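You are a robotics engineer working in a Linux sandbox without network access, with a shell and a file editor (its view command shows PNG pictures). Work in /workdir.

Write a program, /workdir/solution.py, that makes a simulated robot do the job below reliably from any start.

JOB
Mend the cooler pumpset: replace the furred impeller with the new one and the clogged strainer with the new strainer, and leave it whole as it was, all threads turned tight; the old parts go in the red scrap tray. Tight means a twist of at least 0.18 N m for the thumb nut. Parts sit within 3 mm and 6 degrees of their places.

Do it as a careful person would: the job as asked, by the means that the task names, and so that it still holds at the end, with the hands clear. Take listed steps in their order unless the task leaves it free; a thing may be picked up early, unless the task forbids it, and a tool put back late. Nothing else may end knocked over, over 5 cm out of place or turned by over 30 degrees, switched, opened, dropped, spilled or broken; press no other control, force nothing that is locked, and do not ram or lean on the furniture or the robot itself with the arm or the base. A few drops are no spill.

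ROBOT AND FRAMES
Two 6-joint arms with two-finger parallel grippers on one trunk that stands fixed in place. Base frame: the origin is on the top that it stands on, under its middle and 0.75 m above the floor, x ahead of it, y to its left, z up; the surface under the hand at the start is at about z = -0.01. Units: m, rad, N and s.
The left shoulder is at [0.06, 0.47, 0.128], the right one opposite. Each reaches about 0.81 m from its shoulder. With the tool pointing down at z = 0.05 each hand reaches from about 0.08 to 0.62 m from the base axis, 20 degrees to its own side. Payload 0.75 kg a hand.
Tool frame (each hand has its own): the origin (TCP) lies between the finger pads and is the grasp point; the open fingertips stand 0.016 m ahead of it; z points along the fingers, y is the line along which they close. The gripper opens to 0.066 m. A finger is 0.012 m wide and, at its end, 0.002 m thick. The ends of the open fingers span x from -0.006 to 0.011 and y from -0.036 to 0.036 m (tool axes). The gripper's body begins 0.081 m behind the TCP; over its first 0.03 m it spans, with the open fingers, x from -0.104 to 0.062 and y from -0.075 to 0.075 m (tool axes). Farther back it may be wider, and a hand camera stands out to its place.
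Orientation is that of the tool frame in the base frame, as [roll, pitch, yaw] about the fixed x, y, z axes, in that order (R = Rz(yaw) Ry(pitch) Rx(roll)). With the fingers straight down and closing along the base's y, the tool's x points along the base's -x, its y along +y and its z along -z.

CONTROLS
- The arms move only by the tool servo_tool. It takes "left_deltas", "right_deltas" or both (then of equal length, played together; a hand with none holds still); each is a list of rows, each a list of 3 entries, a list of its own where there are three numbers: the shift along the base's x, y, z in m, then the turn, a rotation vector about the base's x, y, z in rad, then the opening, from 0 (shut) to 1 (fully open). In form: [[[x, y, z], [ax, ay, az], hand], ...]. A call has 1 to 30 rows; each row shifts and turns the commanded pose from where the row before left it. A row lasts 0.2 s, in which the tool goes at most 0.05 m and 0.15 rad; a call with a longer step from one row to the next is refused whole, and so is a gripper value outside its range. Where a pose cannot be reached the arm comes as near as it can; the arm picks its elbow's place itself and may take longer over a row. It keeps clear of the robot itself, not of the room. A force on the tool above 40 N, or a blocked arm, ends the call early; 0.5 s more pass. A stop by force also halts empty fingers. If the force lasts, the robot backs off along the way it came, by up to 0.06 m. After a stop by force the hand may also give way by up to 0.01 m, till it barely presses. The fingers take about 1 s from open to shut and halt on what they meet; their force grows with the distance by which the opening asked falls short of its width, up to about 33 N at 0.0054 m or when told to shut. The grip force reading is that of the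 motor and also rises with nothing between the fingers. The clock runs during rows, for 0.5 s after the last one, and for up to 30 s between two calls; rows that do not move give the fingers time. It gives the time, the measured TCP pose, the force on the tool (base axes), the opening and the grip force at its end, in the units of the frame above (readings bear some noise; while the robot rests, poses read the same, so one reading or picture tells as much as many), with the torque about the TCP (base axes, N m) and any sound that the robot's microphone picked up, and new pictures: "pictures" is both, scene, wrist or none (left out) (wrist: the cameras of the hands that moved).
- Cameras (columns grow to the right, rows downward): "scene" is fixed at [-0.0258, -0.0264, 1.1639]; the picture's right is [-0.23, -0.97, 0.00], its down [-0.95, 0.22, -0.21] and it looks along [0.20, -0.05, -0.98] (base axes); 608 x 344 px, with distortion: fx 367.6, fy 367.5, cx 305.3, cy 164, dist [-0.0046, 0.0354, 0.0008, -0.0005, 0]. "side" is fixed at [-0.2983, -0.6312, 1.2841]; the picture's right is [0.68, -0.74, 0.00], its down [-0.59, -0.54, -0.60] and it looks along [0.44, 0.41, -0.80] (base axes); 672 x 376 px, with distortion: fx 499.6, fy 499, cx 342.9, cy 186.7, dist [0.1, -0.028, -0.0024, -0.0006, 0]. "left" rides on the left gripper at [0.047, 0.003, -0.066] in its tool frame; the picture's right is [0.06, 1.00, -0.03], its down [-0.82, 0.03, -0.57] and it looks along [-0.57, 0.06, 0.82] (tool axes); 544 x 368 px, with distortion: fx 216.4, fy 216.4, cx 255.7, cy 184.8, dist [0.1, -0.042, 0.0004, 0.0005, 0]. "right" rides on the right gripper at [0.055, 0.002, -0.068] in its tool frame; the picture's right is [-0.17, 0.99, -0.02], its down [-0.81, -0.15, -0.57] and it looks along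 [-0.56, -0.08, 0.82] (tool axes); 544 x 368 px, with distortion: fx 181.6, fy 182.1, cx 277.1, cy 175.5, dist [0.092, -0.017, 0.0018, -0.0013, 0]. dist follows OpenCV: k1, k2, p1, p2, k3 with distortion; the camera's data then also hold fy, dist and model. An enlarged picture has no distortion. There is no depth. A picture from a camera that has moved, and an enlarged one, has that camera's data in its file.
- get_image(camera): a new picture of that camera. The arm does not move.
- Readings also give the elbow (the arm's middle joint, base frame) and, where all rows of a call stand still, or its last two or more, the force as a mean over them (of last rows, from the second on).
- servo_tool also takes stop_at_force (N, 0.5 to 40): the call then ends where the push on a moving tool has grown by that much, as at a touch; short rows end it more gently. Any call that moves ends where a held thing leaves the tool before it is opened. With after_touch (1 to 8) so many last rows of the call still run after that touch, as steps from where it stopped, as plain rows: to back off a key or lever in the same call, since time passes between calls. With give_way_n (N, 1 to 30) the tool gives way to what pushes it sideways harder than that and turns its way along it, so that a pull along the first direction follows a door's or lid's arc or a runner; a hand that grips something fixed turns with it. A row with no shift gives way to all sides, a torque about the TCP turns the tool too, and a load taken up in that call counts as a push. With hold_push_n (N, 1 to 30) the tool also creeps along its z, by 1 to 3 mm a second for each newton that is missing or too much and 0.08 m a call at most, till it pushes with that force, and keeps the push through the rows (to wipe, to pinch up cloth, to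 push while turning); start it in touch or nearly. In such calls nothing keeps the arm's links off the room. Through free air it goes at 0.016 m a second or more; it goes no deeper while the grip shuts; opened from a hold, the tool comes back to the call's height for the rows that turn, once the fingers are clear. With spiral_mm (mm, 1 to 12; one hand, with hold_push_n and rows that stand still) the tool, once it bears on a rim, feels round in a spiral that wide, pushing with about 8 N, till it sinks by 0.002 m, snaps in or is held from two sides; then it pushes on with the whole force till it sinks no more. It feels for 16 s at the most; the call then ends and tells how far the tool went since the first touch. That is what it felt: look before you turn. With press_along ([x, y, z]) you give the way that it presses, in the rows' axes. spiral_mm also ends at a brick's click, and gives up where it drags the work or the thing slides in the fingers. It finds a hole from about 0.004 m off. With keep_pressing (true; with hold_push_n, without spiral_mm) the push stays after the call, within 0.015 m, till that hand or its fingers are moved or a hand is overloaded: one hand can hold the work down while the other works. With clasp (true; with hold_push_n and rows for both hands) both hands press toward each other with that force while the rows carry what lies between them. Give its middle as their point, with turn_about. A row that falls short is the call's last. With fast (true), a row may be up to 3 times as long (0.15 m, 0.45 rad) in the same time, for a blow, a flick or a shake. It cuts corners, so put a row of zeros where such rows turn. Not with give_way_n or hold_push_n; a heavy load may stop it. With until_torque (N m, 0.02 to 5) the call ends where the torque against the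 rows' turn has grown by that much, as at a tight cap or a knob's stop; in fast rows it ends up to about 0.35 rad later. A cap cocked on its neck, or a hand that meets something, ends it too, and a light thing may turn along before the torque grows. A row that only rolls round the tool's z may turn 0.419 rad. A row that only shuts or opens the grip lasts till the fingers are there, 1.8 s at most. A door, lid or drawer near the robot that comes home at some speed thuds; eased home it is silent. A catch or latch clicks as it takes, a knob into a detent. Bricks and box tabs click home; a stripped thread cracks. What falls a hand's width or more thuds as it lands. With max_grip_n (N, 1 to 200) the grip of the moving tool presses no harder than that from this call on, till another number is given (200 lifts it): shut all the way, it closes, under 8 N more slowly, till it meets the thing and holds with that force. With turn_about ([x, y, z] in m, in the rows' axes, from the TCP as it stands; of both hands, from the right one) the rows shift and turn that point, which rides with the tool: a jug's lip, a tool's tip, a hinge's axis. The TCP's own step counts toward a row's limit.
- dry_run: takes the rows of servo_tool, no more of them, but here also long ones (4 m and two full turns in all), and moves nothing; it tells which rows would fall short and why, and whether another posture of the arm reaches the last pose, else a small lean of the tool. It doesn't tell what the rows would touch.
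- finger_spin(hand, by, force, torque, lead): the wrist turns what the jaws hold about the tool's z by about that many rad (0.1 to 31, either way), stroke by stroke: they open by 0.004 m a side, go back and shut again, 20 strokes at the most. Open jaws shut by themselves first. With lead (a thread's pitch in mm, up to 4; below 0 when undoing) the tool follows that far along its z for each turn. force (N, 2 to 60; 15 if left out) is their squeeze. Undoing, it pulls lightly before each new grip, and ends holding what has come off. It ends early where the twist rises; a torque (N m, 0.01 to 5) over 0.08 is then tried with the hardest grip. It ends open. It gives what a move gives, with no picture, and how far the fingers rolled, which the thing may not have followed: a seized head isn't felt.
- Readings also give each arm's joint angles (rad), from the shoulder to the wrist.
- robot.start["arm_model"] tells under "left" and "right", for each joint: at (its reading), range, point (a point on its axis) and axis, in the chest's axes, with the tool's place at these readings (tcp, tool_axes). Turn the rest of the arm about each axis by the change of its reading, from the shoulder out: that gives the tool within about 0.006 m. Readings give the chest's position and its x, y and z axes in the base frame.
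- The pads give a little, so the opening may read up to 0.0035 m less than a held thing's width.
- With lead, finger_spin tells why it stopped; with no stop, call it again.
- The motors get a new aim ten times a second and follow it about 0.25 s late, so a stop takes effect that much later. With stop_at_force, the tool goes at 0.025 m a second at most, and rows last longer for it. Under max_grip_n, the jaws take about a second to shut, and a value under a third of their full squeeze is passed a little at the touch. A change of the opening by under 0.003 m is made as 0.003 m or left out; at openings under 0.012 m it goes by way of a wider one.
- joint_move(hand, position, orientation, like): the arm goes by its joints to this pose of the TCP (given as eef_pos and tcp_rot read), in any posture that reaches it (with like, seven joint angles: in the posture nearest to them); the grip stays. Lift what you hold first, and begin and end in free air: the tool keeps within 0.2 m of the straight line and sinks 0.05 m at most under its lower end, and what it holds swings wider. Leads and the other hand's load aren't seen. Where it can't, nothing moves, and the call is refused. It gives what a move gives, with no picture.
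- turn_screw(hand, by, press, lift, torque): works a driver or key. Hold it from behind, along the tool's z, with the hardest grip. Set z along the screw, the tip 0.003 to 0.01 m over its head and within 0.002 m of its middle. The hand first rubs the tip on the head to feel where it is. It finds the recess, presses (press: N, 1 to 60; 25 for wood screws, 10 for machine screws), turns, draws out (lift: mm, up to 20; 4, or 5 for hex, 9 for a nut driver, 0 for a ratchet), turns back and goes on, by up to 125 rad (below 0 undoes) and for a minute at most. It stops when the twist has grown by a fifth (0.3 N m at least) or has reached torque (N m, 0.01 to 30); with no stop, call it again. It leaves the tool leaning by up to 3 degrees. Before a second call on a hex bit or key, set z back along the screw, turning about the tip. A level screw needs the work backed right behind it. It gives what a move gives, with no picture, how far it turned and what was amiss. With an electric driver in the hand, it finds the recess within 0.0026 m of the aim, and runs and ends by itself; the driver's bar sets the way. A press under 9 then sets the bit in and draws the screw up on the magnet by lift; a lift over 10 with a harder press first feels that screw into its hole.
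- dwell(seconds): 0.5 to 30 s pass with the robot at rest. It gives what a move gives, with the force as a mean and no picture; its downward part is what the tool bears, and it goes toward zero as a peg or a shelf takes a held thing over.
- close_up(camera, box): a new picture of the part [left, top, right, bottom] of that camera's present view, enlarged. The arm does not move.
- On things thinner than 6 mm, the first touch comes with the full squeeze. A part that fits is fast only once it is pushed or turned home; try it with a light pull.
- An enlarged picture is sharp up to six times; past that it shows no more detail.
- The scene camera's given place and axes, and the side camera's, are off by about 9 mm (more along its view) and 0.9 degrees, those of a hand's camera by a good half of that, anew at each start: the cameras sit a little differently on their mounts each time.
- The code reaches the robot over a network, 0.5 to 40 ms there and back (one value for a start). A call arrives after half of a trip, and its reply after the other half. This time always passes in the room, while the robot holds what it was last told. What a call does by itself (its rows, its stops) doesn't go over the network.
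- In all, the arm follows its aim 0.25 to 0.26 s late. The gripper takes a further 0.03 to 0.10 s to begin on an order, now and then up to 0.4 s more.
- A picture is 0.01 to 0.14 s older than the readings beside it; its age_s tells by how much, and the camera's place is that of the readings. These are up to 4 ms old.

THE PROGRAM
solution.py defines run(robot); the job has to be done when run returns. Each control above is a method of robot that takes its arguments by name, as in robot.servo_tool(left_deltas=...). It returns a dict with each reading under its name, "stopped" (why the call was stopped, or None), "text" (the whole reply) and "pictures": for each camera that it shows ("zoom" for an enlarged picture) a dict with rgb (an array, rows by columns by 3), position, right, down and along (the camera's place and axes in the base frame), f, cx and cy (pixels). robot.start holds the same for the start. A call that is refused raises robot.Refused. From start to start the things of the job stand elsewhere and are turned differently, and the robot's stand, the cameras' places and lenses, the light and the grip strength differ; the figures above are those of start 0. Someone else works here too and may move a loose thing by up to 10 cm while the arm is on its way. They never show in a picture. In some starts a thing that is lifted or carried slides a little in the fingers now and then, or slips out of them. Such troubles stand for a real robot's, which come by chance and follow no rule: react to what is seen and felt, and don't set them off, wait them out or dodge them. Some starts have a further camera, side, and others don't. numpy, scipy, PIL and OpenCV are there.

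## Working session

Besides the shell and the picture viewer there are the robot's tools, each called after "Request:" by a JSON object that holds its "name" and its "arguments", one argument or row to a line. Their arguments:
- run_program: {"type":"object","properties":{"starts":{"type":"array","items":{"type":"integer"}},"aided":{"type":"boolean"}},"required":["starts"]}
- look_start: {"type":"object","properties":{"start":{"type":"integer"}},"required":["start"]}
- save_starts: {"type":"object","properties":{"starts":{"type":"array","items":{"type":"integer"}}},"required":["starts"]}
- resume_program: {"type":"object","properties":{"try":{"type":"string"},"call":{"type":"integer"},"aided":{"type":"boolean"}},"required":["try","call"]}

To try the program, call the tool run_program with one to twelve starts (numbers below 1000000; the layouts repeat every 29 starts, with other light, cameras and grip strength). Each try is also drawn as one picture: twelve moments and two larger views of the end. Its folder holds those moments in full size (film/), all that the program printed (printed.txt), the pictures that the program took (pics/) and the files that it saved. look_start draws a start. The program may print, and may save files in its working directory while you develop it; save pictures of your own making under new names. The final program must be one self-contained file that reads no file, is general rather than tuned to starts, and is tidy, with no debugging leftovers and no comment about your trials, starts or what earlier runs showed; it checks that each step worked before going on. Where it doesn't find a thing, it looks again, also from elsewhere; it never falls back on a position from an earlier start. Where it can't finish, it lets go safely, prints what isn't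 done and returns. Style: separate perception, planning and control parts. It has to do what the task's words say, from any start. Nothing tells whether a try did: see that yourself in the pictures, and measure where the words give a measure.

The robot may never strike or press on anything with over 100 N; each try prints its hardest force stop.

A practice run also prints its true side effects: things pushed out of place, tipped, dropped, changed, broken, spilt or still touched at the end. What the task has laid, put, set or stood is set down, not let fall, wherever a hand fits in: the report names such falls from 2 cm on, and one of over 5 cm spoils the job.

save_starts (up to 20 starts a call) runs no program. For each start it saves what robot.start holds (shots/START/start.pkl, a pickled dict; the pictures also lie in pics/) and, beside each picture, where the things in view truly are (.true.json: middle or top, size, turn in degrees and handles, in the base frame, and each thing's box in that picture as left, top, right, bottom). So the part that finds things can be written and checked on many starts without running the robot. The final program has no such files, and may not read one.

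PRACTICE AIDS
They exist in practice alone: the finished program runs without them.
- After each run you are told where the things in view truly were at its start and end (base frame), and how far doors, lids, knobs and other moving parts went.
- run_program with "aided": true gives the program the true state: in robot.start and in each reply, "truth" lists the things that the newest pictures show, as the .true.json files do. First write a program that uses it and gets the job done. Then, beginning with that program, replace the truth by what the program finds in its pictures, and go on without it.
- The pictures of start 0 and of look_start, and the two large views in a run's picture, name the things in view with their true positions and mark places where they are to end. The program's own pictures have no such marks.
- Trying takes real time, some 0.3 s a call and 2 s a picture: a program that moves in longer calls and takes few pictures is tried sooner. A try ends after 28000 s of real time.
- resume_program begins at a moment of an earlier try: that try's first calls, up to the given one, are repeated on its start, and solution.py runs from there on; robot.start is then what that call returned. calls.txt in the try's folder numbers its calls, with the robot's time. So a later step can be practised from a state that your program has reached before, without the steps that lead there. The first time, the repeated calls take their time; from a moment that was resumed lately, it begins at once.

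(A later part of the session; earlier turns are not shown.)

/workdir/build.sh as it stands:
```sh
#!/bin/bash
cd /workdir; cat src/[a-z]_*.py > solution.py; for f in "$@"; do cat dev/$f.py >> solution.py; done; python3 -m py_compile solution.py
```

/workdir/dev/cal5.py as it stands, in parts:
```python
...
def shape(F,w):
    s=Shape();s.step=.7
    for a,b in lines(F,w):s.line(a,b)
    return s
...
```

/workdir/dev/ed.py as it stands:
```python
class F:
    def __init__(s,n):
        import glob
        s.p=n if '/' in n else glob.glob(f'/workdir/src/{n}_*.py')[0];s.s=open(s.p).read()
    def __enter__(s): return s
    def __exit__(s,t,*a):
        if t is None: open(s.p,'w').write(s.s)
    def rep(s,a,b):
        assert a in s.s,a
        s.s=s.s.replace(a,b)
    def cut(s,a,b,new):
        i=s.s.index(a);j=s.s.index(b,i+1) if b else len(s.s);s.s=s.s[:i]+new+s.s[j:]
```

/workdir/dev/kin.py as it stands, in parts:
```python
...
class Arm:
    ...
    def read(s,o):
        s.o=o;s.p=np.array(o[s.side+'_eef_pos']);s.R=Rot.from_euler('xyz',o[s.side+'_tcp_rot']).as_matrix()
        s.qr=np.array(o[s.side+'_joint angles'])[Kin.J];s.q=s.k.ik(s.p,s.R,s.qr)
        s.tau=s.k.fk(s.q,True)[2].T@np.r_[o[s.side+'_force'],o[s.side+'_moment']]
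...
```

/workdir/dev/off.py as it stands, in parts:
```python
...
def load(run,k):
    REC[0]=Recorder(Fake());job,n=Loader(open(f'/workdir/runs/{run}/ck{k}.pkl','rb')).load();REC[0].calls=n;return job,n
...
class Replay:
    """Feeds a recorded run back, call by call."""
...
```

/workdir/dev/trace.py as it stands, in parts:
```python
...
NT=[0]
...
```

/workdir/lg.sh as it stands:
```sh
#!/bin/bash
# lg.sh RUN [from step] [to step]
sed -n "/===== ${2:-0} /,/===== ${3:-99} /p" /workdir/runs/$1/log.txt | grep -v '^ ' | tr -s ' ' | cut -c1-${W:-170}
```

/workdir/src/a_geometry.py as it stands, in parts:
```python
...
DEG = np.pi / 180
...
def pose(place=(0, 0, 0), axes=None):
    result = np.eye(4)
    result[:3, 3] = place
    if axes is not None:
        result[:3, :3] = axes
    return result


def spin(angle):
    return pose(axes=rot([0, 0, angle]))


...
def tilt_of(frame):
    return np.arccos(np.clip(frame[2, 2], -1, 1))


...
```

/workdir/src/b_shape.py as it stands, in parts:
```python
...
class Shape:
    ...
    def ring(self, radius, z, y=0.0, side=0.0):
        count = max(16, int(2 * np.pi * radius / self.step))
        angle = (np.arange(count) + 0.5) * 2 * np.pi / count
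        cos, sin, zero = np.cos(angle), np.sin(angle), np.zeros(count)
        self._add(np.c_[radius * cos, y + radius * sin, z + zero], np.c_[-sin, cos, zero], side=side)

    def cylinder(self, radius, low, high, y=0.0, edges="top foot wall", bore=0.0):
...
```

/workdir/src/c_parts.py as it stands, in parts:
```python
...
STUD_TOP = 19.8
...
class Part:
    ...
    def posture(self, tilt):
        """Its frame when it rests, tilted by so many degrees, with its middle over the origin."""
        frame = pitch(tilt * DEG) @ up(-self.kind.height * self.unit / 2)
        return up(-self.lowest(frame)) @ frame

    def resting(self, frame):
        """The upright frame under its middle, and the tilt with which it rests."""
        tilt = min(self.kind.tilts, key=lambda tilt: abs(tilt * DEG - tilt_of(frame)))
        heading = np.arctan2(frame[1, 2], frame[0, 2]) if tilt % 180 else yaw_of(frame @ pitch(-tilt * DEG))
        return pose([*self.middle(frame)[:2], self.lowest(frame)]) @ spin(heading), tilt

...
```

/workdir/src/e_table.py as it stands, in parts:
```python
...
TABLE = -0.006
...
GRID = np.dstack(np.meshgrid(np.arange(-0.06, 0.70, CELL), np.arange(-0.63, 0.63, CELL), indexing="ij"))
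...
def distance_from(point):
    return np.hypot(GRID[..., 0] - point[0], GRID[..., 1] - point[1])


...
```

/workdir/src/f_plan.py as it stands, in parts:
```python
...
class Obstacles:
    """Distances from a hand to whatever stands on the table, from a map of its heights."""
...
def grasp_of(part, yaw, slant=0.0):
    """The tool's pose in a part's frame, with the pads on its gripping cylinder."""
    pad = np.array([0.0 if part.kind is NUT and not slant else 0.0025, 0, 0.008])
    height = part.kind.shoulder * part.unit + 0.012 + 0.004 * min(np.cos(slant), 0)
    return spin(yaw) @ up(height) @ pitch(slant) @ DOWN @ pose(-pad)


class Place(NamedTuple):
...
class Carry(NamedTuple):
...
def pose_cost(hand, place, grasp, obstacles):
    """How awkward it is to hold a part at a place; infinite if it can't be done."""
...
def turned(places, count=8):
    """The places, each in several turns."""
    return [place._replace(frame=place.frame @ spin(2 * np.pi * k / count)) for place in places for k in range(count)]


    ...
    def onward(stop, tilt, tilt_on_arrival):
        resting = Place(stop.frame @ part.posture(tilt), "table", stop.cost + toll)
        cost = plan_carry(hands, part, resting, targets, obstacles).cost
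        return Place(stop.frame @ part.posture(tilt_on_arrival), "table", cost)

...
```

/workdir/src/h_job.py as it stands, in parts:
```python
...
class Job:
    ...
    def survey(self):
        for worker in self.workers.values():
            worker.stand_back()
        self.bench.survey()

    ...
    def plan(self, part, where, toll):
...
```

```bash
cd /workdir && cat > /tmp/e.py <<'E'
from ed import F
with F('c') as f:
    f.rep('''    shape.cylinder(8.2, z + 2.5, z + 13.0, y, edges="")
''','''    shape.ring(4.8, z, y)
    shape.cylinder(8.2, z + 2.5, z + 13.0, y, edges="")
''')
    f.rep('''    tilts: tuple     # in degrees, with which it may rest on the table
''','''    tilts: tuple = (0,)   # in degrees, with which it may rest on the table
    topples: tuple = ()   # tilts with which a tipped one may be put down, each with the tilt that it then takes
''')
    f.rep("(), (0, 81, 180))","(), (0, 81, 180), ((81, 81), (135, 81)))")
    f.rep("4.25, STUD_TOP, (15, 24), (0,))","4.25, STUD_TOP, (15, 24))")
    f.rep("0.0, STUD_TOP, (15, 24), (0,))","0.0, STUD_TOP, (15, 24))")
    f.rep("(31, 36, 38), (0, 90))","(31, 36, 38),\n                (0, 126), ((45, 0), (126, 126)))")
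with F('f') as f:
    f.rep("def onward(stop, tilt, tilt_on_arrival):","def onward(stop, tilt_on_arrival=0, tilt=0):")
    f.rep("onward(stop, 0, 0)","onward(stop)")
    f.rep('''        targets = targets + turned([onward(stop, part.kind.tilts[1], min(tilt, 135)) for stop in turned(stops)], 12)
''','''        topples = [topple for topple in part.kind.topples if topple[0] <= tilt]
        targets = targets + turned([onward(stop, *topple) for stop in turned(stops) for topple in topples], 12)
''')
with F('e') as f:
    f.rep("fit.count > 60","fit.count > 70")
E
PYTHONPATH=dev python3 /tmp/e.py && ./build.sh debug trace && cat > /tmp/t7.py <<'E'
exec(open('/workdir/dev/off.py').read())
run='031_start42'
job,n=load(run,6);R=Replay(run,None,n);REC[0].robot=R;b=job.bench;job.survey();p=b.parts['new impeller']
b.clutter&=distance_from(p.frame[:3,3])>.05
rng=np.random.default_rng(0)
for xy in ((0.30,-0.15),(0.28,-0.05),(0.3,0.42)):
  for hd in (0,100,200,300):
    p.frame=pose([*xy,TABLE])@spin(hd*DEG)@p.posture(126);out=[];t=time.time()
    for toll in (10,15,30,100,100,100):
        try: c=job.plan(p,'pump',toll)
        except Trouble as e: out.append('X');NT[0]=0;break
        out.append((c.hand.side,round(c.cost),round(np.arctan2(c.grasp[2,0],-c.grasp[2,2])/DEG),c.target.where,round(tilt_of(c.target.frame)/DEG)))
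        if c.target.where=='pump':break
        g,tl=p.resting(c.target.frame);p.frame=g@p.posture(tl)
    print(xy,hd,out,round(time.time()-t))
E
python3 /tmp/t7.py
```

```text
(0.3, -0.15) 0 ['X'] 35
(0.3, -0.15) 100 [('right', 47, 81, 'table', 45), ('right', 2, -6, 'pump', 0)] 36
(0.3, -0.15) 200 ['X'] 36
(0.3, -0.15) 300 ['X'] 37
(0.28, -0.05) 0 ['X'] 39
(0.28, -0.05) 100 ['X'] 35
(0.28, -0.05) 200 ['X'] 37
(0.28, -0.05) 300 ['X'] 38
(0.3, 0.42) 0 ['X'] 38
(0.3, 0.42) 100 [('left', 39, 81, 'table', 45), ('left', 0, 0, 'pump', 0)] 40
(0.3, 0.42) 200 ['X'] 43
(0.3, 0.42) 300 ['X'] 42
```

```bash
cd /workdir && cat > /tmp/e.py <<'E'
from ed import F
with F('c') as f:
    f.rep("(31, 36, 38),\n                (0, 126), ((45, 0), (126, 126)))","(31, 36, 38), (0, 126), ((54, 0),))")
with F('f') as f:
    f.rep("63, 81, 99, 117]","63, 81, 90, 99, 117]")
E
PYTHONPATH=dev python3 /tmp/e.py && ./build.sh debug trace && python3 /tmp/t7.py; awk 'length>120{print FILENAME": "FNR}' src/*.py
```

```text
(0.3, -0.15) 0 ['X'] 34
(0.3, -0.15) 100 [('left', 35, 90, 'table', 54), ('left', 0, 0, 'pump', 0)] 35
(0.3, -0.15) 200 ['X'] 35
(0.3, -0.15) 300 ['X'] 36
(0.28, -0.05) 0 ['X'] 40
(0.28, -0.05) 100 ['X'] 39
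(0.28, -0.05) 200 ['X'] 41
(0.28, -0.05) 300 ['X'] 43
(0.3, 0.42) 0 ['X'] 41
(0.3, 0.42) 100 [('left', 34, 90, 'table', 54), ('left', 0, 0, 'pump', 0)] 42
(0.3, 0.42) 200 ['X'] 42
(0.3, 0.42) 300 [('left', 45, 99, 'table', 54), ('left', 0, 0, 'pump', 0)] 38
```

```bash
cd /workdir && cat > /tmp/t8.py <<'E'
exec(open('/workdir/dev/off.py').read())
run='031_start42'
job,n=load(run,6);b=job.bench
ob=Obstacles(np.zeros(GRID.shape[:2]),0.036)
print(job.hands[0].model.limits)
for name,tilt in (('new impeller',126),('left nut',81)):
 p=b.parts[name]
 for xy in ((0.30,-0.15),(0.28,0.05),(0.3,0.42),(0.15,-0.2)):
  out=[]
  for hd in range(0,360,30):
    src=Place(pose([*xy,TABLE])@spin(hd*DEG)@p.posture(tilt),'table')
    c=min((pose_cost(h,src,grasp_of(p,y*15*DEG,s*DEG),ob),h.side[0],s) for h in job.hands for y in range(24) for s in ((81,90,99,-81,-90,-99) if tilt>90 else (36,45,-36,-45)))
    out.append(f'{c[0]:.0f}{c[1]}{c[2]}' if np.isfinite(c[0]) else '-')
  print(name,xy,out)
E
python3 /tmp/t8.py
```

```text
[[-3.05  3.05]
 [-1.62  1.42]
 [-0.16  2.91]
 [-3.05  3.05]
 [-1.83  2.2 ]
 [-3.05  3.05]]
new impeller (0.3, -0.15) ['2r-99', '2r-99', '2r-99', '2l-99', '2l99', '2r-99', '2r-99', '-', '-', '2r-99', '2r-99', '2r-99']
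new impeller (0.28, 0.05) ['2l-99', '2l-99', '2l-99', '2l-99', '-', '2l-99', '2l-99', '2l-99', '2l-99', '2l-99', '2r-99', '2l-99']
new impeller (0.3, 0.42) ['2l-99', '2l-99', '2l-99', '2l-99', '2l-99', '13l81', '-', '2l-99', '2l-99', '2l-99', '2l-99', '2l-99']
new impeller (0.15, -0.2) ['2r-99', '2r-99', '2r-99', '2r-99', '2r-99', '2r-99', '2r-99', '2r-99', '-', '-', '2r-99', '2r-99']
left nut (0.3, -0.15) ['4r45', '6r-45', '6r-45', '4l45', '4l45', '4l45', '4r45', '-', '-', '4r45', '4r45', '4r45']
left nut (0.28, 0.05) ['4l45', '4l45', '4l45', '12l36', '-', '5r45', '4l45', '4l45', '4l45', '4r45', '4r45', '4r45']
left nut (0.3, 0.42) ['6l-45', '6l-45', '4l45', '4l45', '4l45', '12l36', '-', '4l45', '4l45', '4l45', '6l-45', '6l-45']
left nut (0.15, -0.2) ['4r45', '6r-45', '4l45', '4l45', '4l45', '4r45', '4r45', '4r45', '-', '-', '4r45', '4r45']
```

Request:
{"name": "run_program", "arguments": {
  "starts": [14,43,39,42,72,71,70,63,95,60,68,69]
}}

```text
start 14: the program ran to its end; ended at 390 s after 290 calls; force stops 0; side effects: none; picture: runs/033_start14/film.png
truly, at the start (base frame, m): new impeller middle [0.243, -0.177, 0.013], turned 111.0 degrees; pump cover middle [0.329, -0.075, 0.137], turned -90.0 degrees; new strainer middle [0.383, -0.244, 0.015], turned 79.0 degrees; thumb nut middle [0.329, -0.024, 0.162], turned 115.0 degrees; thumb nut middle [0.33, -0.126, 0.162], turned 145.0 degrees; clogged strainer middle [0.329, -0.075, 0.15], turned -90.0 degrees; red scrap tray top [0.196, 0.243, 0.001], turned -116.0 degrees; red scrap tray middle [0.196, 0.243, 0.012], turned -116.0 degrees; peg block middle [0.285, -0.493, 0.019], turned -84.0 degrees; cooler pumpset leaflet middle [0.661, -0.284, 0.13], turned -89.0 degrees
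truly, at the end (base frame, m): new impeller middle [0.243, -0.177, 0.013], turned 111.0 degrees; pump cover middle [0.329, -0.076, 0.137], turned -90.0 degrees; new strainer middle [0.383, -0.244, 0.015], turned 79.0 degrees; thumb nut middle [0.174, 0.016, 0.021], turned 42.0 degrees; thumb nut middle [0.275, -0.281, 0.021], turned 26.0 degrees; furred impeller middle [0.329, -0.075, 0.126], turned -90.0 degrees; clogged strainer middle [0.112, -0.147, 0.015], turned -93.0 degrees; red scrap tray top [0.196, 0.243, 0.001], turned -116.0 degrees; peg block middle [0.285, -0.493, 0.019], turned -84.0 degrees; red scrap tray middle [0.196, 0.243, 0.012], turned -116.0 degrees
Trying to scrap the clogged strainer: there is no clear way for the arm.
Trying to scrap the clogged strainer: there is no clear way for the arm.
Trying to scrap the clogged strainer: there is no clear way for the arm.
Trying to scrap the clogged strainer: there is no clear way for the arm.
Trying to scrap the clogged strainer: there is no clear way for the arm.
Trying to scrap the clogged strainer: there is no clear way for the arm.
GAVE UP 3

start 43: the program ran to its end; ended at 1226 s after 960 calls; force stops 0; side effects: none; picture: runs/033_start43/film.png
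truly, at the start (base frame, m): new impeller middle [0.243, -0.177, 0.013], turned 111.0 degrees; pump cover middle [0.329, -0.075, 0.137], turned -90.0 degrees; new strainer middle [0.383, -0.244, 0.015], turned 79.0 degrees; thumb nut middle [0.329, -0.024, 0.162], turned 115.0 degrees; thumb nut middle [0.33, -0.126, 0.162], turned 145.0 degrees; clogged strainer middle [0.329, -0.075, 0.15], turned -90.0 degrees; red scrap tray top [0.196, 0.243, 0.001], turned -116.0 degrees; red scrap tray middle [0.196, 0.243, 0.012], turned -116.0 degrees; peg block middle [0.285, -0.493, 0.019], turned -84.0 degrees; cooler pumpset leaflet middle [0.661, -0.284, 0.13], turned -89.0 degrees
truly, at the end (base frame, m): new impeller middle [0.329, -0.075, 0.126], turned -92.0 degrees; pump cover middle [0.33, -0.075, 0.137], turned -90.0 degrees; new strainer middle [0.33, -0.076, 0.15], turned -90.0 degrees; thumb nut middle [0.329, -0.024, 0.16], turned -4.0 degrees; thumb nut middle [0.33, -0.126, 0.16], turned -72.0 degrees; furred impeller middle [0.182, 0.291, 0.017], turned 108.0 degrees; clogged strainer middle [0.21, 0.221, 0.019], turned 25.0 degrees; red scrap tray top [0.196, 0.242, 0.001], turned -116.0 degrees; peg block middle [0.285, -0.493, 0.019], turned -84.0 degrees; red scrap tray middle [0.196, 0.242, 0.012], turned -116.0 degrees
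Trying to scrap the furred impeller: the left arm was stopped on its way.
Trying to fit the new strainer: the new strainer is not where it was.
ALL DONE

start 39: the program ran to its end; ended at 1142 s after 825 calls; force stops 0; side effects: none; picture: runs/033_start39/film.png
truly, at the start (base frame, m): new impeller middle [0.178, -0.09, 0.01], turned 68.0 degrees; pump cover middle [0.305, -0.113, 0.141], turned -93.0 degrees; new strainer middle [0.345, -0.352, 0.012], turned -176.0 degrees; thumb nut middle [0.308, -0.059, 0.166], turned -37.0 degrees; thumb nut middle [0.302, -0.167, 0.165], turned 112.0 degrees; clogged strainer middle [0.305, -0.113, 0.154], turned -93.0 degrees; red scrap tray top [0.376, 0.182, -0.002], turned -88.0 degrees; peg block middle [0.25, -0.449, 0.008], turned -44.0 degrees; red scrap tray middle [0.376, 0.182, 0.01], turned -88.0 degrees; cooler pumpset leaflet middle [0.62, -0.376, 0.134], turned -92.0 degrees
truly, at the end (base frame, m): new impeller middle [0.305, -0.113, 0.129], turned -97.0 degrees; pump cover middle [0.304, -0.112, 0.141], turned -93.0 degrees; new strainer middle [0.305, -0.112, 0.154], turned -92.0 degrees; thumb nut middle [0.308, -0.059, 0.165], turned 88.0 degrees; thumb nut middle [0.302, -0.167, 0.165], turned 142.0 degrees; furred impeller middle [0.34, 0.215, 0.014], turned 137.0 degrees; clogged strainer middle [0.384, 0.168, 0.017], turned 48.0 degrees; red scrap tray top [0.376, 0.182, -0.002], turned -88.0 degrees; peg block middle [0.25, -0.449, 0.008], turned -44.0 degrees; cooler pumpset leaflet middle [0.62, -0.376, 0.134], turned -92.0 degrees; red scrap tray middle [0.376, 0.182, 0.01], turned -88.0 degrees
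ALL DONE

start 42: the program ran to its end; ended at 1152 s after 868 calls; force stops 0; side effects: none; picture: runs/033_start42/film.png
truly, at the start (base frame, m): new impeller middle [0.272, 0.009, 0.013], turned 11.0 degrees; pump cover middle [0.178, 0.066, 0.146], turned -92.0 degrees; new strainer middle [0.267, -0.2, 0.015], turned 146.0 degrees; thumb nut middle [0.179, 0.121, 0.17], turned -92.0 degrees; thumb nut middle [0.176, 0.011, 0.171], turned -7.0 degrees; clogged strainer middle [0.178, 0.066, 0.159], turned -92.0 degrees; red scrap tray top [0.325, 0.27, 0.001], turned -143.0 degrees; red scrap tray middle [0.325, 0.27, 0.011], turned -143.0 degrees; cooler pumpset leaflet middle [0.462, -0.237, 0.123], turned -93.0 degrees; peg block middle [0.058, -0.316, 0.01], turned -145.0 degrees
truly, at the end (base frame, m): new impeller middle [0.178, 0.066, 0.134], turned 28.0 degrees; pump cover middle [0.178, 0.066, 0.146], turned -92.0 degrees; new strainer middle [0.178, 0.065, 0.159], turned 88.0 degrees; thumb nut middle [0.179, 0.121, 0.17], turned 130.0 degrees; thumb nut middle [0.176, 0.011, 0.17], turned -125.0 degrees; furred impeller middle [0.391, 0.269, 0.017], turned -8.0 degrees; clogged strainer middle [0.307, 0.267, 0.019], turned -104.0 degrees; red scrap tray top [0.325, 0.269, 0.001], turned -143.0 degrees; red scrap tray middle [0.325, 0.269, 0.011], turned -143.0 degrees; cooler pumpset leaflet middle [0.462, -0.237, 0.123], turned -93.0 degrees; peg block middle [0.058, -0.316, 0.01], turned -145.0 degrees
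ALL DONE

start 72: the program ran to its end; ended at 1156 s after 869 calls; force stops 1, the hardest at 40 N; side effects: none; picture: runs/033_start72/film.png
truly, at the start (base frame, m): new impeller middle [0.243, -0.177, 0.013], turned 111.0 degrees; pump cover middle [0.329, -0.075, 0.137], turned -90.0 degrees; new strainer middle [0.383, -0.244, 0.015], turned 79.0 degrees; thumb nut middle [0.329, -0.024, 0.162], turned 115.0 degrees; thumb nut middle [0.33, -0.126, 0.162], turned 145.0 degrees; clogged strainer middle [0.329, -0.075, 0.15], turned -90.0 degrees; red scrap tray top [0.196, 0.243, 0.001], turned -116.0 degrees; red scrap tray middle [0.196, 0.243, 0.012], turned -116.0 degrees; peg block middle [0.285, -0.493, 0.019], turned -84.0 degrees
truly, at the end (base frame, m): new impeller middle [0.329, -0.075, 0.126], turned -92.0 degrees; pump cover middle [0.33, -0.074, 0.137], turned -90.0 degrees; new strainer middle [0.33, -0.075, 0.15], turned 90.0 degrees; thumb nut middle [0.329, -0.024, 0.16], turned -1.0 degrees; thumb nut middle [0.33, -0.126, 0.16], turned -87.0 degrees; furred impeller middle [0.181, 0.301, 0.017], turned 68.0 degrees; clogged strainer middle [0.193, 0.225, 0.019], turned -156.0 degrees; red scrap tray top [0.196, 0.242, 0.001], turned -116.0 degrees; peg block middle [0.285, -0.493, 0.019], turned -84.0 degrees; red scrap tray middle [0.196, 0.242, 0.012], turned -116.0 degrees
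Trying to put the cover back: the cover is not where it was.
ALL DONE

start 71: the program ran to its end; ended at 1162 s after 868 calls; force stops 1, the hardest at 40 N; side effects: none; picture: runs/033_start71/film.png
truly, at the start (base frame, m): new impeller middle [0.272, 0.009, 0.013], turned 11.0 degrees; pump cover middle [0.178, 0.066, 0.146], turned -92.0 degrees; new strainer middle [0.267, -0.2, 0.015], turned 146.0 degrees; thumb nut middle [0.179, 0.121, 0.17], turned -92.0 degrees; thumb nut middle [0.176, 0.011, 0.171], turned -7.0 degrees; clogged strainer middle [0.178, 0.066, 0.159], turned -92.0 degrees; red scrap tray top [0.325, 0.27, 0.001], turned -143.0 degrees; red scrap tray middle [0.325, 0.27, 0.011], turned -143.0 degrees; cooler pumpset leaflet middle [0.462, -0.237, 0.123], turned -93.0 degrees; peg block middle [0.058, -0.316, 0.01], turned -145.0 degrees
truly, at the end (base frame, m): new impeller middle [0.178, 0.066, 0.134], turned 145.0 degrees; pump cover middle [0.179, 0.066, 0.146], turned -92.0 degrees; new strainer middle [0.179, 0.066, 0.159], turned -92.0 degrees; thumb nut middle [0.179, 0.121, 0.17], turned 110.0 degrees; thumb nut middle [0.176, 0.011, 0.17], turned -31.0 degrees; furred impeller middle [0.391, 0.274, 0.017], turned -6.0 degrees; clogged strainer middle [0.307, 0.266, 0.019], turned -105.0 degrees; red scrap tray top [0.325, 0.269, 0.001], turned -143.0 degrees; red scrap tray middle [0.325, 0.269, 0.011], turned -143.0 degrees; cooler pumpset leaflet middle [0.462, -0.237, 0.123], turned -93.0 degrees; peg block middle [0.058, -0.316, 0.01], turned -145.0 degrees
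ALL DONE

start 70: the program ran to its end; ended at 1264 s after 994 calls; force stops 0; side effects: none; picture: runs/033_start70/film.png
truly, at the start (base frame, m): new impeller middle [0.205, -0.264, 0.013], turned 68.0 degrees; pump cover middle [0.306, -0.098, 0.149], turned -84.0 degrees; new strainer middle [0.44, -0.041, 0.015], turned 63.0 degrees; thumb nut middle [0.3, -0.042, 0.176], turned 85.0 degrees; thumb nut middle [0.312, -0.154, 0.174], turned -84.0 degrees; clogged strainer middle [0.306, -0.098, 0.163], turned -84.0 degrees; red scrap tray top [0.161, 0.242, 0.001], turned -91.0 degrees; red scrap tray middle [0.161, 0.242, 0.012], turned -91.0 degrees; peg block middle [0.268, -0.501, 0.02], turned -82.0 degrees; cooler pumpset leaflet middle [0.632, -0.359, 0.131], turned -82.0 degrees
truly, at the end (base frame, m): new impeller middle [0.306, -0.098, 0.137], turned -85.0 degrees; pump cover middle [0.307, -0.097, 0.149], turned -84.0 degrees; new strainer middle [0.307, -0.098, 0.163], turned 96.0 degrees; thumb nut middle [0.3, -0.042, 0.174], turned -90.0 degrees; thumb nut middle [0.312, -0.154, 0.174], turned 36.0 degrees; furred impeller middle [0.198, 0.287, 0.017], turned -138.0 degrees; clogged strainer middle [0.158, 0.227, 0.02], turned -54.0 degrees; red scrap tray top [0.161, 0.241, 0.001], turned -91.0 degrees; peg block middle [0.268, -0.501, 0.02], turned -82.0 degrees; red scrap tray middle [0.161, 0.241, 0.012], turned -91.0 degrees; cooler pumpset leaflet middle [0.632, -0.359, 0.131], turned -82.0 degrees
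Trying to put the right nut on: the right nut has been moved.
ALL DONE

start 63: the program ran to its end; ended at 968 s after 710 calls; force stops 0; side effects: none; picture: runs/033_start63/film.png
truly, at the start (base frame, m): new impeller middle [0.132, -0.076, 0.008], turned 109.0 degrees; pump cover middle [0.333, 0.021, 0.141], turned -89.0 degrees; new strainer middle [0.34, -0.209, 0.01], turned -144.0 degrees; thumb nut middle [0.333, 0.075, 0.166], turned -101.0 degrees; thumb nut middle [0.334, -0.034, 0.166], turned -58.0 degrees; clogged strainer middle [0.333, 0.021, 0.154], turned -89.0 degrees; red scrap tray top [0.467, 0.234, -0.004], turned -62.0 degrees; peg block middle [0.222, -0.35, 0.006], turned -79.0 degrees; red scrap tray middle [0.467, 0.234, 0.007], turned -62.0 degrees
truly, at the end (base frame, m): new impeller middle [0.333, 0.021, 0.129], turned -151.0 degrees; pump cover middle [0.333, 0.02, 0.141], turned -89.0 degrees; new strainer middle [0.332, 0.021, 0.154], turned 91.0 degrees; thumb nut middle [0.345, 0.134, 0.005], turned -142.0 degrees; thumb nut middle [0.334, -0.034, 0.165], turned 119.0 degrees; furred impeller middle [0.477, 0.301, 0.012], turned -149.0 degrees; clogged strainer middle [0.476, 0.223, 0.014], turned -19.0 degrees; red scrap tray top [0.477, 0.24, -0.004], turned -58.0 degrees; peg block middle [0.222, -0.35, 0.006], turned -79.0 degrees; red scrap tray middle [0.477, 0.24, 0.007], turned -58.0 degrees; cooler pumpset leaflet middle [0.633, -0.305, 0.126], turned -85.0 degrees
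Trying to take off the left nut: the left nut slipped from the fingers.
Trying to put the left nut on: the left nut is out of reach.
Trying to put the left nut on: the left nut is out of reach.
Trying to put the left nut on: the left nut is out of reach.
Trying to put the left nut on: the left nut is out of reach.
Trying to put the left nut on: the left nut is out of reach.
FAILED 11 put the left nut on RuntimeError('too many troubles')

start 95: the program ran to its end; ended at 1234 s after 939 calls; force stops 1, the hardest at 40 N; side effects: none; picture: runs/033_start95/film.png
truly, at the start (base frame, m): new impeller middle [0.428, -0.045, 0.007], turned -128.0 degrees; pump cover middle [0.311, 0.053, 0.125], turned -83.0 degrees; new strainer middle [0.395, -0.255, 0.009], turned 138.0 degrees; thumb nut middle [0.305, 0.101, 0.148], turned 45.0 degrees; thumb nut middle [0.317, 0.004, 0.148], turned -55.0 degrees; clogged strainer middle [0.311, 0.053, 0.137], turned -83.0 degrees; red scrap tray top [0.246, 0.404, -0.003], turned -88.0 degrees; red scrap tray middle [0.246, 0.404, 0.007], turned -88.0 degrees; peg block middle [0.258, -0.34, 0.013], turned -94.0 degrees; cooler pumpset leaflet middle [0.64, -0.101, 0.136], turned -80.0 degrees
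truly, at the end (base frame, m): new impeller middle [0.311, 0.052, 0.115], turned 158.0 degrees; pump cover middle [0.311, 0.053, 0.125], turned -82.0 degrees; new strainer middle [0.311, 0.053, 0.137], turned -82.0 degrees; thumb nut middle [0.305, 0.101, 0.147], turned 19.0 degrees; thumb nut middle [0.317, 0.004, 0.147], turned 104.0 degrees; furred impeller middle [0.222, 0.443, 0.011], turned 138.0 degrees; clogged strainer middle [0.259, 0.385, 0.013], turned -125.0 degrees; red scrap tray top [0.246, 0.403, -0.003], turned -88.0 degrees; red scrap tray middle [0.246, 0.403, 0.007], turned -88.0 degrees; peg block middle [0.258, -0.34, 0.013], turned -94.0 degrees
Trying to put the cover back: the cover is not where it was.
ALL DONE

start 60: the program ran to its end; ended at 1259 s after 937 calls; force stops 2, the hardest at 40 N; side effects: none; picture: runs/033_start60/film.png
truly, at the start (base frame, m): new impeller middle [0.197, -0.135, 0.005], turned -90.0 degrees; pump cover middle [0.326, 0.003, 0.124], turned -86.0 degrees; new strainer middle [0.324, -0.233, 0.007], turned 114.0 degrees; thumb nut middle [0.322, 0.052, 0.147], turned -28.0 degrees; thumb nut middle [0.329, -0.046, 0.145], turned -86.0 degrees; clogged strainer middle [0.326, 0.003, 0.136], turned -86.0 degrees; red scrap tray top [0.333, 0.223, -0.005], turned -94.0 degrees; red scrap tray middle [0.333, 0.223, 0.006], turned -94.0 degrees; peg block middle [0.24, -0.383, 0.003], turned -123.0 degrees
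truly, at the end (base frame, m): new impeller middle [0.326, 0.003, 0.113], turned -23.0 degrees; pump cover middle [0.325, 0.003, 0.124], turned -85.0 degrees; new strainer middle [0.326, 0.003, 0.136], turned 95.0 degrees; thumb nut middle [0.322, 0.052, 0.146], turned 47.0 degrees; thumb nut middle [0.329, -0.046, 0.146], turned -58.0 degrees; furred impeller middle [0.372, 0.267, 0.009], turned -13.0 degrees; clogged strainer middle [0.318, 0.207, 0.011], turned 122.0 degrees; red scrap tray top [0.333, 0.223, -0.005], turned -94.0 degrees; peg block middle [0.24, -0.383, 0.003], turned -123.0 degrees; red scrap tray middle [0.333, 0.223, 0.006], turned -94.0 degrees; cooler pumpset leaflet middle [0.593, -0.338, 0.125], turned -99.0 degrees
ALL DONE

start 68: the program ran to its end; ended at 1194 s after 899 calls; force stops 0; side effects: none; picture: runs/033_start68/film.png
truly, at the start (base frame, m): new impeller middle [0.178, -0.09, 0.01], turned 68.0 degrees; pump cover middle [0.305, -0.113, 0.141], turned -93.0 degrees; new strainer middle [0.345, -0.352, 0.012], turned -176.0 degrees; thumb nut middle [0.308, -0.059, 0.166], turned -37.0 degrees; thumb nut middle [0.302, -0.167, 0.165], turned 112.0 degrees; clogged strainer middle [0.305, -0.113, 0.154], turned -93.0 degrees; red scrap tray top [0.376, 0.182, -0.002], turned -88.0 degrees; peg block middle [0.25, -0.449, 0.008], turned -44.0 degrees; cooler pumpset leaflet middle [0.62, -0.376, 0.134], turned -92.0 degrees; red scrap tray middle [0.376, 0.182, 0.01], turned -88.0 degrees
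truly, at the end (base frame, m): new impeller middle [0.305, -0.113, 0.129], turned -96.0 degrees; pump cover middle [0.305, -0.114, 0.141], turned -92.0 degrees; new strainer middle [0.305, -0.114, 0.154], turned -92.0 degrees; thumb nut middle [0.308, -0.059, 0.165], turned -95.0 degrees; thumb nut middle [0.302, -0.167, 0.165], turned 130.0 degrees; furred impeller middle [0.421, 0.227, 0.014], turned -134.0 degrees; clogged strainer middle [0.361, 0.167, 0.017], turned 134.0 degrees; red scrap tray top [0.376, 0.182, -0.002], turned -88.0 degrees; peg block middle [0.25, -0.449, 0.008], turned -44.0 degrees; cooler pumpset leaflet middle [0.62, -0.376, 0.134], turned -92.0 degrees; red scrap tray middle [0.376, 0.182, 0.01], turned -88.0 degrees
Trying to put the left nut on: the left nut is not where it was.
ALL DONE

start 69: the program ran to its end; ended at 1112 s after 851 calls; force stops 0; side effects: none; picture: runs/033_start69/film.png
truly, at the start (base frame, m): new impeller middle [0.109, -0.086, 0.012], turned 152.0 degrees; pump cover middle [0.207, -0.033, 0.142], turned -83.0 degrees; new strainer middle [0.274, -0.177, 0.014], turned -147.0 degrees; thumb nut middle [0.2, 0.02, 0.167], turned -151.0 degrees; thumb nut middle [0.213, -0.086, 0.166], turned -143.0 degrees; clogged strainer middle [0.207, -0.033, 0.155], turned -83.0 degrees; red scrap tray top [0.22, 0.21, 0.0], turned -84.0 degrees; cooler pumpset leaflet middle [0.52, -0.207, 0.138], turned -79.0 degrees; peg block middle [0.249, -0.371, 0.01], turned -128.0 degrees; red scrap tray middle [0.22, 0.21, 0.012], turned -84.0 degrees
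truly, at the end (base frame, m): new impeller middle [0.207, -0.033, 0.13], turned -87.0 degrees; pump cover middle [0.207, -0.032, 0.142], turned -83.0 degrees; new strainer middle [0.208, -0.033, 0.155], turned -83.0 degrees; thumb nut middle [0.2, 0.02, 0.165], turned 20.0 degrees; thumb nut middle [0.213, -0.086, 0.165], turned 66.0 degrees; furred impeller middle [0.27, 0.252, 0.016], turned -137.0 degrees; clogged strainer middle [0.209, 0.195, 0.018], turned 137.0 degrees; red scrap tray top [0.221, 0.21, 0.0], turned -85.0 degrees; peg block middle [0.249, -0.371, 0.01], turned -128.0 degrees; red scrap tray middle [0.221, 0.21, 0.012], turned -85.0 degrees; cooler pumpset leaflet middle [0.52, -0.207, 0.138], turned -79.0 degrees
ALL DONE
```

```bash
cd /workdir; grep -H '!!' runs/033_*/log.txt | cut -c6-210 | sed 's/(the readings are from after the stop)//; s/; the commanded pose is now the measured one//'; W=150 ./lg.sh 033_start14 3 4 | tail -22
```

```text
033_start14/log.txt:[246 350] !! TROUBLE there is no clear way for the arm ['scrap', 'move', 'pick_up', 'travel', 'plan_route']
033_start14/log.txt:[254 357] !! TROUBLE there is no clear way for the arm ['scrap', 'move', 'pick_up', 'travel', 'plan_route']
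033_start14/log.txt:[262 364] !! TROUBLE there is no clear way for the arm ['scrap', 'move', 'pick_up', 'travel', 'plan_route']
033_start14/log.txt:[270 371] !! TROUBLE there is no clear way for the arm ['scrap', 'move', 'pick_up', 'travel', 'plan_route']
033_start14/log.txt:[278 378] !! TROUBLE there is no clear way for the arm ['scrap', 'move', 'pick_up', 'travel', 'plan_route']
033_start14/log.txt:[286 386] !! TROUBLE there is no clear way for the arm ['scrap', 'move', 'pick_up', 'travel', 'plan_route']
033_start43/log.txt:[405 554] !! TROUBLE the left arm was stopped on its way ['scrap', 'move', 'pick_up', 'settle', 'glide']
033_start43/log.txt:[580 755] !! TROUBLE the new strainer is not where it was ['run', 'attempt', 'move', 'pick_up', 'watch_loose']
033_start60/log.txt:[393 572]    !! servo_tool ['stopped in row 3 (left hand): the force on the tool passed its limit at 40 N ; the commanded pose is now the measured 
033_start60/log.txt:[473 661]    !! servo_tool ['stopped in row 3 (right hand): the force on the tool passed its limit at 40 N ; the commanded pose is now the measured
033_start63/log.txt:[184 283]    !! servo_tool ['heard: thud', 'stopped in row 3 (left hand): the held thing left the tool']
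033_start63/log.txt:[184 283] !! TROUBLE the left nut slipped from the fingers ['remove_nut', 'unscrew', 'draw_off', 'glide', 'send']
033_start63/log.txt:[675 863] !! TROUBLE the left nut is out of reach ['<module>', 'run', 'attempt', 'move', 'plan']
033_start63/log.txt:[682 884] !! TROUBLE the left nut is out of reach ['<module>', 'run', 'attempt', 'move', 'plan']
033_start63/log.txt:[689 905] !! TROUBLE the left nut is out of reach ['<module>', 'run', 'attempt', 'move', 'plan']
033_start63/log.txt:[696 926] !! TROUBLE the left nut is out of reach ['<module>', 'run', 'attempt', 'move', 'plan']
033_start63/log.txt:[703 947] !! TROUBLE the left nut is out of reach ['<module>', 'run', 'attempt', 'move', 'plan']
033_start63/log.txt:[710 967] !! TROUBLE the left nut is out of reach ['<module>', 'run', 'attempt', 'move', 'plan']
033_start68/log.txt:[700 926] !! TROUBLE the left nut is not where it was ['run', 'attempt', 'move', 'pick_up', 'watch_loose']
033_start70/log.txt:[621 808] !! TROUBLE the right nut has been moved ['<module>', 'run', 'attempt', 'move', 'pick_up']
033_start71/log.txt:[448 623]    !! servo_tool ['stopped in row 3 (right hand): the force on the tool passed its limit at 40 N ; the commanded pose is now the measured
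033_start72/log.txt:[468 648]    !! servo_tool ['stopped in row 3 (right hand): the force on the tool passed its limit at 40 N ; the commanded pose is now the measured
033_start72/log.txt:[483 669] !! TROUBLE the cover is not where it was ['run', 'attempt', 'move', 'pick_up', 'watch_loose']
033_start95/log.txt:[480 647]    !! servo_tool ['stopped in row 3 (right hand): the force on the tool passed its limit at 40 N ; the commanded pose is now the measured
033_start95/log.txt:[494 668] !! TROUBLE the cover is not where it was ['run', 'attempt', 'move', 'pick_up', 'watch_loose']
[226 327] watch_held 0.77 hold [ 4.43 -0.14 30.03] [0.08 0.22] 
[237 337] feed left 15.8 F [ 0.7 3.8 15.3] err [ 0.93 -0.34 -15.81 -0.15 0.18 0.37]
[241 341] watch_loose 0.80 [ 2.99 -0.16 0.59 -0.09 0.79 -0.26] map [ 111.05 -137.14 -5.51]
[245 348] spot_part clogged strainer True 0.88 [ 116.27 -139.58 -4.99 1.79]
[245 348] plan clogged strainer left cost 0.9 slant -12 to tray [0.2 0.26] yaw 40
[246 350] !! TROUBLE there is no clear way for the arm ['scrap', 'move', 'pick_up', 'travel', 'plan_route']
[253 355] spot_part clogged strainer True 0.89 [ 116.21 -139.43 -5.04 1.69]
[253 355] plan clogged strainer left cost 0.9 slant -12 to tray [0.2 0.26] yaw 40
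[254 357] !! TROUBLE there is no clear way for the arm ['scrap', 'move', 'pick_up', 'travel', 'plan_route']
[261 362] spot_part clogged strainer True 0.89 [ 116.21 -139.42 -5.04 1.69]
[261 362] plan clogged strainer left cost 0.9 slant -12 to tray [0.2 0.26] yaw 40
[262 364] !! TROUBLE there is no clear way for the arm ['scrap', 'move', 'pick_up', 'travel', 'plan_route']
[269 369] spot_part clogged strainer True 0.90 [ 116.2 -139.42 -5.05 1.68]
[269 369] plan clogged strainer left cost 0.9 slant -12 to tray [0.2 0.26] yaw 40
[270 371] !! TROUBLE there is no clear way for the arm ['scrap', 'move', 'pick_up', 'travel', 'plan_route']
[277 376] spot_part clogged strainer True 0.89 [ 116.2 -139.41 -5.05 1.68]
[277 376] plan clogged strainer left cost 0.9 slant -12 to tray [0.2 0.26] yaw 40
[278 378] !! TROUBLE there is no clear way for the arm ['scrap', 'move', 'pick_up', 'travel', 'plan_route']
[285 383] spot_part clogged strainer True 0.89 [ 116.21 -139.43 -5.05 1.69]
[285 383] plan clogged strainer left cost 0.9 slant -12 to tray [0.2 0.26] yaw 40
[286 386] !! TROUBLE there is no clear way for the arm ['scrap', 'move', 'pick_up', 'travel', 'plan_route']
[290 390] cpu 43.240903468
```

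```bash
cd /workdir && W=150 ./lg.sh 033_start63 2 3 | tail -14; W=150 ./lg.sh 033_start63 11 12 | head -5; W=150 ./lg.sh 033_start43 5 6
```

```text
[161 253] roll 2.698 cmd 2.705 twist 0.01 False
[163 255] close_on 25.7 of 26.8 hold [-1.55 0.22 47.1 ] [ 1.08 -0.13]
[164 259] roll -2.693 cmd -2.693 twist -0.06 False
[166 261] feed left 9.0 F [-6.7 9.4 -7.2] err [ 0. 0. 9. -0.27 -0.16 0.06]
[168 262] watch_mounted 0.72 0.73 rise 5.70 [ 0.16 -0.22 0. -0.28 -0.14 0. ] tool [-0.14 -0.56 46.35] [ 1.12 -0.59] w 0.026
[170 267] roll 2.700 cmd 2.707 twist 0.01 False
[175 272] close_on 26.0 of 26.8 hold [-0.2 -0.22 48.66] [0.37 0.08]
[176 276] roll -2.695 cmd -2.692 twist -0.05 False
[180 279] feed left -3.0 F [-8.3 10.9 -8.7] err [-0.3 0. -3. 0.31 0.22 -0. ]
[181 279] watch_held 0.74 0.72 hold [ 0.63 -0.09 48.91] [-1.07 0.15] rel [ 1.14 -0.06 20.55] tilt [-1.07 1.82] yaw 0.0
[183 281] feed left -0.6 F [-9.7 11.5 -9. ] err [-0.2 0.1 -0.6 0.1 0.07 -0. ]
[184 283] !! servo_tool ['heard: thud', 'stopped in row 3 (left hand): the held thing left the tool; the commanded pose is now the measured one']
[184 283] !! TROUBLE the left nut slipped from the fingers ['remove_nut', 'unscrew', 'draw_off', 'glide', 'send']
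[191 298] ===== 3 scrap the clogged strainer
[671 856] ===== 11 put the left nut on
[675 863] spot_part left nut True 0.68 [364.12 119.53 1.53 79.2 ]
[675 863] !! TROUBLE the left nut is out of reach ['<module>', 'run', 'attempt', 'move', 'plan']
[682 884] spot_part left nut True 0.69 [364.26 119.41 1.54 79.12]
[682 884] !! TROUBLE the left nut is out of reach ['<module>', 'run', 'attempt', 'move', 'plan']
[324 444] ===== 5 scrap the furred impeller
[328 451] spot_part clogged strainer True 0.89 [215.09 224.45 -5.49 0.88]
[330 451] plan furred impeller right cost 16.8 slant 0 to table [ 0.17 -0.06] yaw 105
[333 468] watch_mounted 0.81 0.91 rise 0.33 [-0.13 -0.08 0. -0.08 0.15 0.22] tool [ 4.95 -0.3 73.29] [-0.13 -0.33] w 0.0315
[335 469] watch_mounted 0.81 0.91 rise 0.31 [-0.15 -0.04 -0. -0.04 0.22 0.23] tool [ 5.17 -1.55 57.96] [-0.03 0.29] w 0.0315
[342 476] close_on 15.2 of 17.0 hold [ 3.47 -2.02 33.55] [-0.11 0.06]
[344 478] feed left 23.0 F [ -9.1 -14.7 -21.2] err [ 0.1 0.1 22.97 0.13 -0.2 0. ]
[368 505] heave left 13.1 F [ 0.5 -0.3 -29.2] wound [ 0.59 -97.5 -33.12 2.79 2.99 4.7 ]
[376 514] heave left -20.2 F [ 1.2 0.1 -5.8] wound [ 0.61 -38.02 -18.32 -0.66 6.17 3.69]
[378 515] watch_held 0.75 hold [ 5.12 -0.12 34.46] [-2.4 0.25] rel [ 5.07 2.26 52.05] tilt [ 0.1 -2.17] yaw -5.9
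[380 521] watch_held 0.74 hold [ 4.94 -0.15 34.64] [-2.23 0.26] 
[390 531] feed left 17.7 F [ 0.3 3.8 18.4] err [ 0.43 -1.57 -17.75 -0.4 0.16 0.12]
[394 535] watch_loose 0.75 [ 3.5 -0.68 0.22 -0.25 0.22 -0.6 ] map [168.56 -54.95 -4.53]
[398 541] spot_part furred impeller True 0.87 [173.92 -62.11 -5.73 0.65]
[398 541] plan furred impeller left cost 0.1 slant 0 to tray [0.19 0.3 ] yaw 3
[402 552] watch_loose 0.83 [ 5.76 1.38 2.42 -0.52 -0.61 -0.77] map [175.28 -63.72 -3.66]
[404 553] watch_loose 0.74 [-1.87 -0.79 0.17 -0.04 -0.04 -0.14] map [175.42 -63.25 -3.19]
[405 554] !! TROUBLE the left arm was stopped on its way ['scrap', 'move', 'pick_up', 'settle', 'glide']
[415 568] spot_part clogged strainer True 0.89 [215.11 224.45 -5.49 0.88]
[418 568] spot_part furred impeller True 0.88 [173.95 -62.2 -5.73 0.65]
[418 568] plan furred impeller left cost 0.1 slant 0 to tray [0.19 0.3 ] yaw 3
[422 578] watch_loose 0.85 [ 6.07 1.09 2.47 -0.52 -0.66 -0.83] map [175.75 -63.98 -3.63]
[424 580] watch_loose 0.79 [-2.04 -0.64 0.27 0.08 0.08 -0.18] map [175.55 -63.54 -3. ]
[429 585] close_on 15.2 of 17.0 hold [ 2.79 -0.84 33.98] [0.49 0.12]
[431 586] watch_held 0.74 hold [ 1.53 0.09 33.82] [0.28 0.02] 
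[437 596] watch_held 0.73 hold [ 1.73 0.14 33.42] [ 0.42 -0.09] 
[444 603] feed left 21.7 F [ 0.7 1.7 16.2] err [ -0.14 0.13 -21.71 0.13 0.21 -0.43]
[448 607] watch_loose 0.79 [ 0.92 1.2 -0.03 -0.28 0.53 0.96] map [189.1 292.97 3.65]
[452 612] spot_part furred impeller True 0.84 [186.37 294.94 -5.73 0.64]
[452 612] ===== 6 fit the new impeller
```

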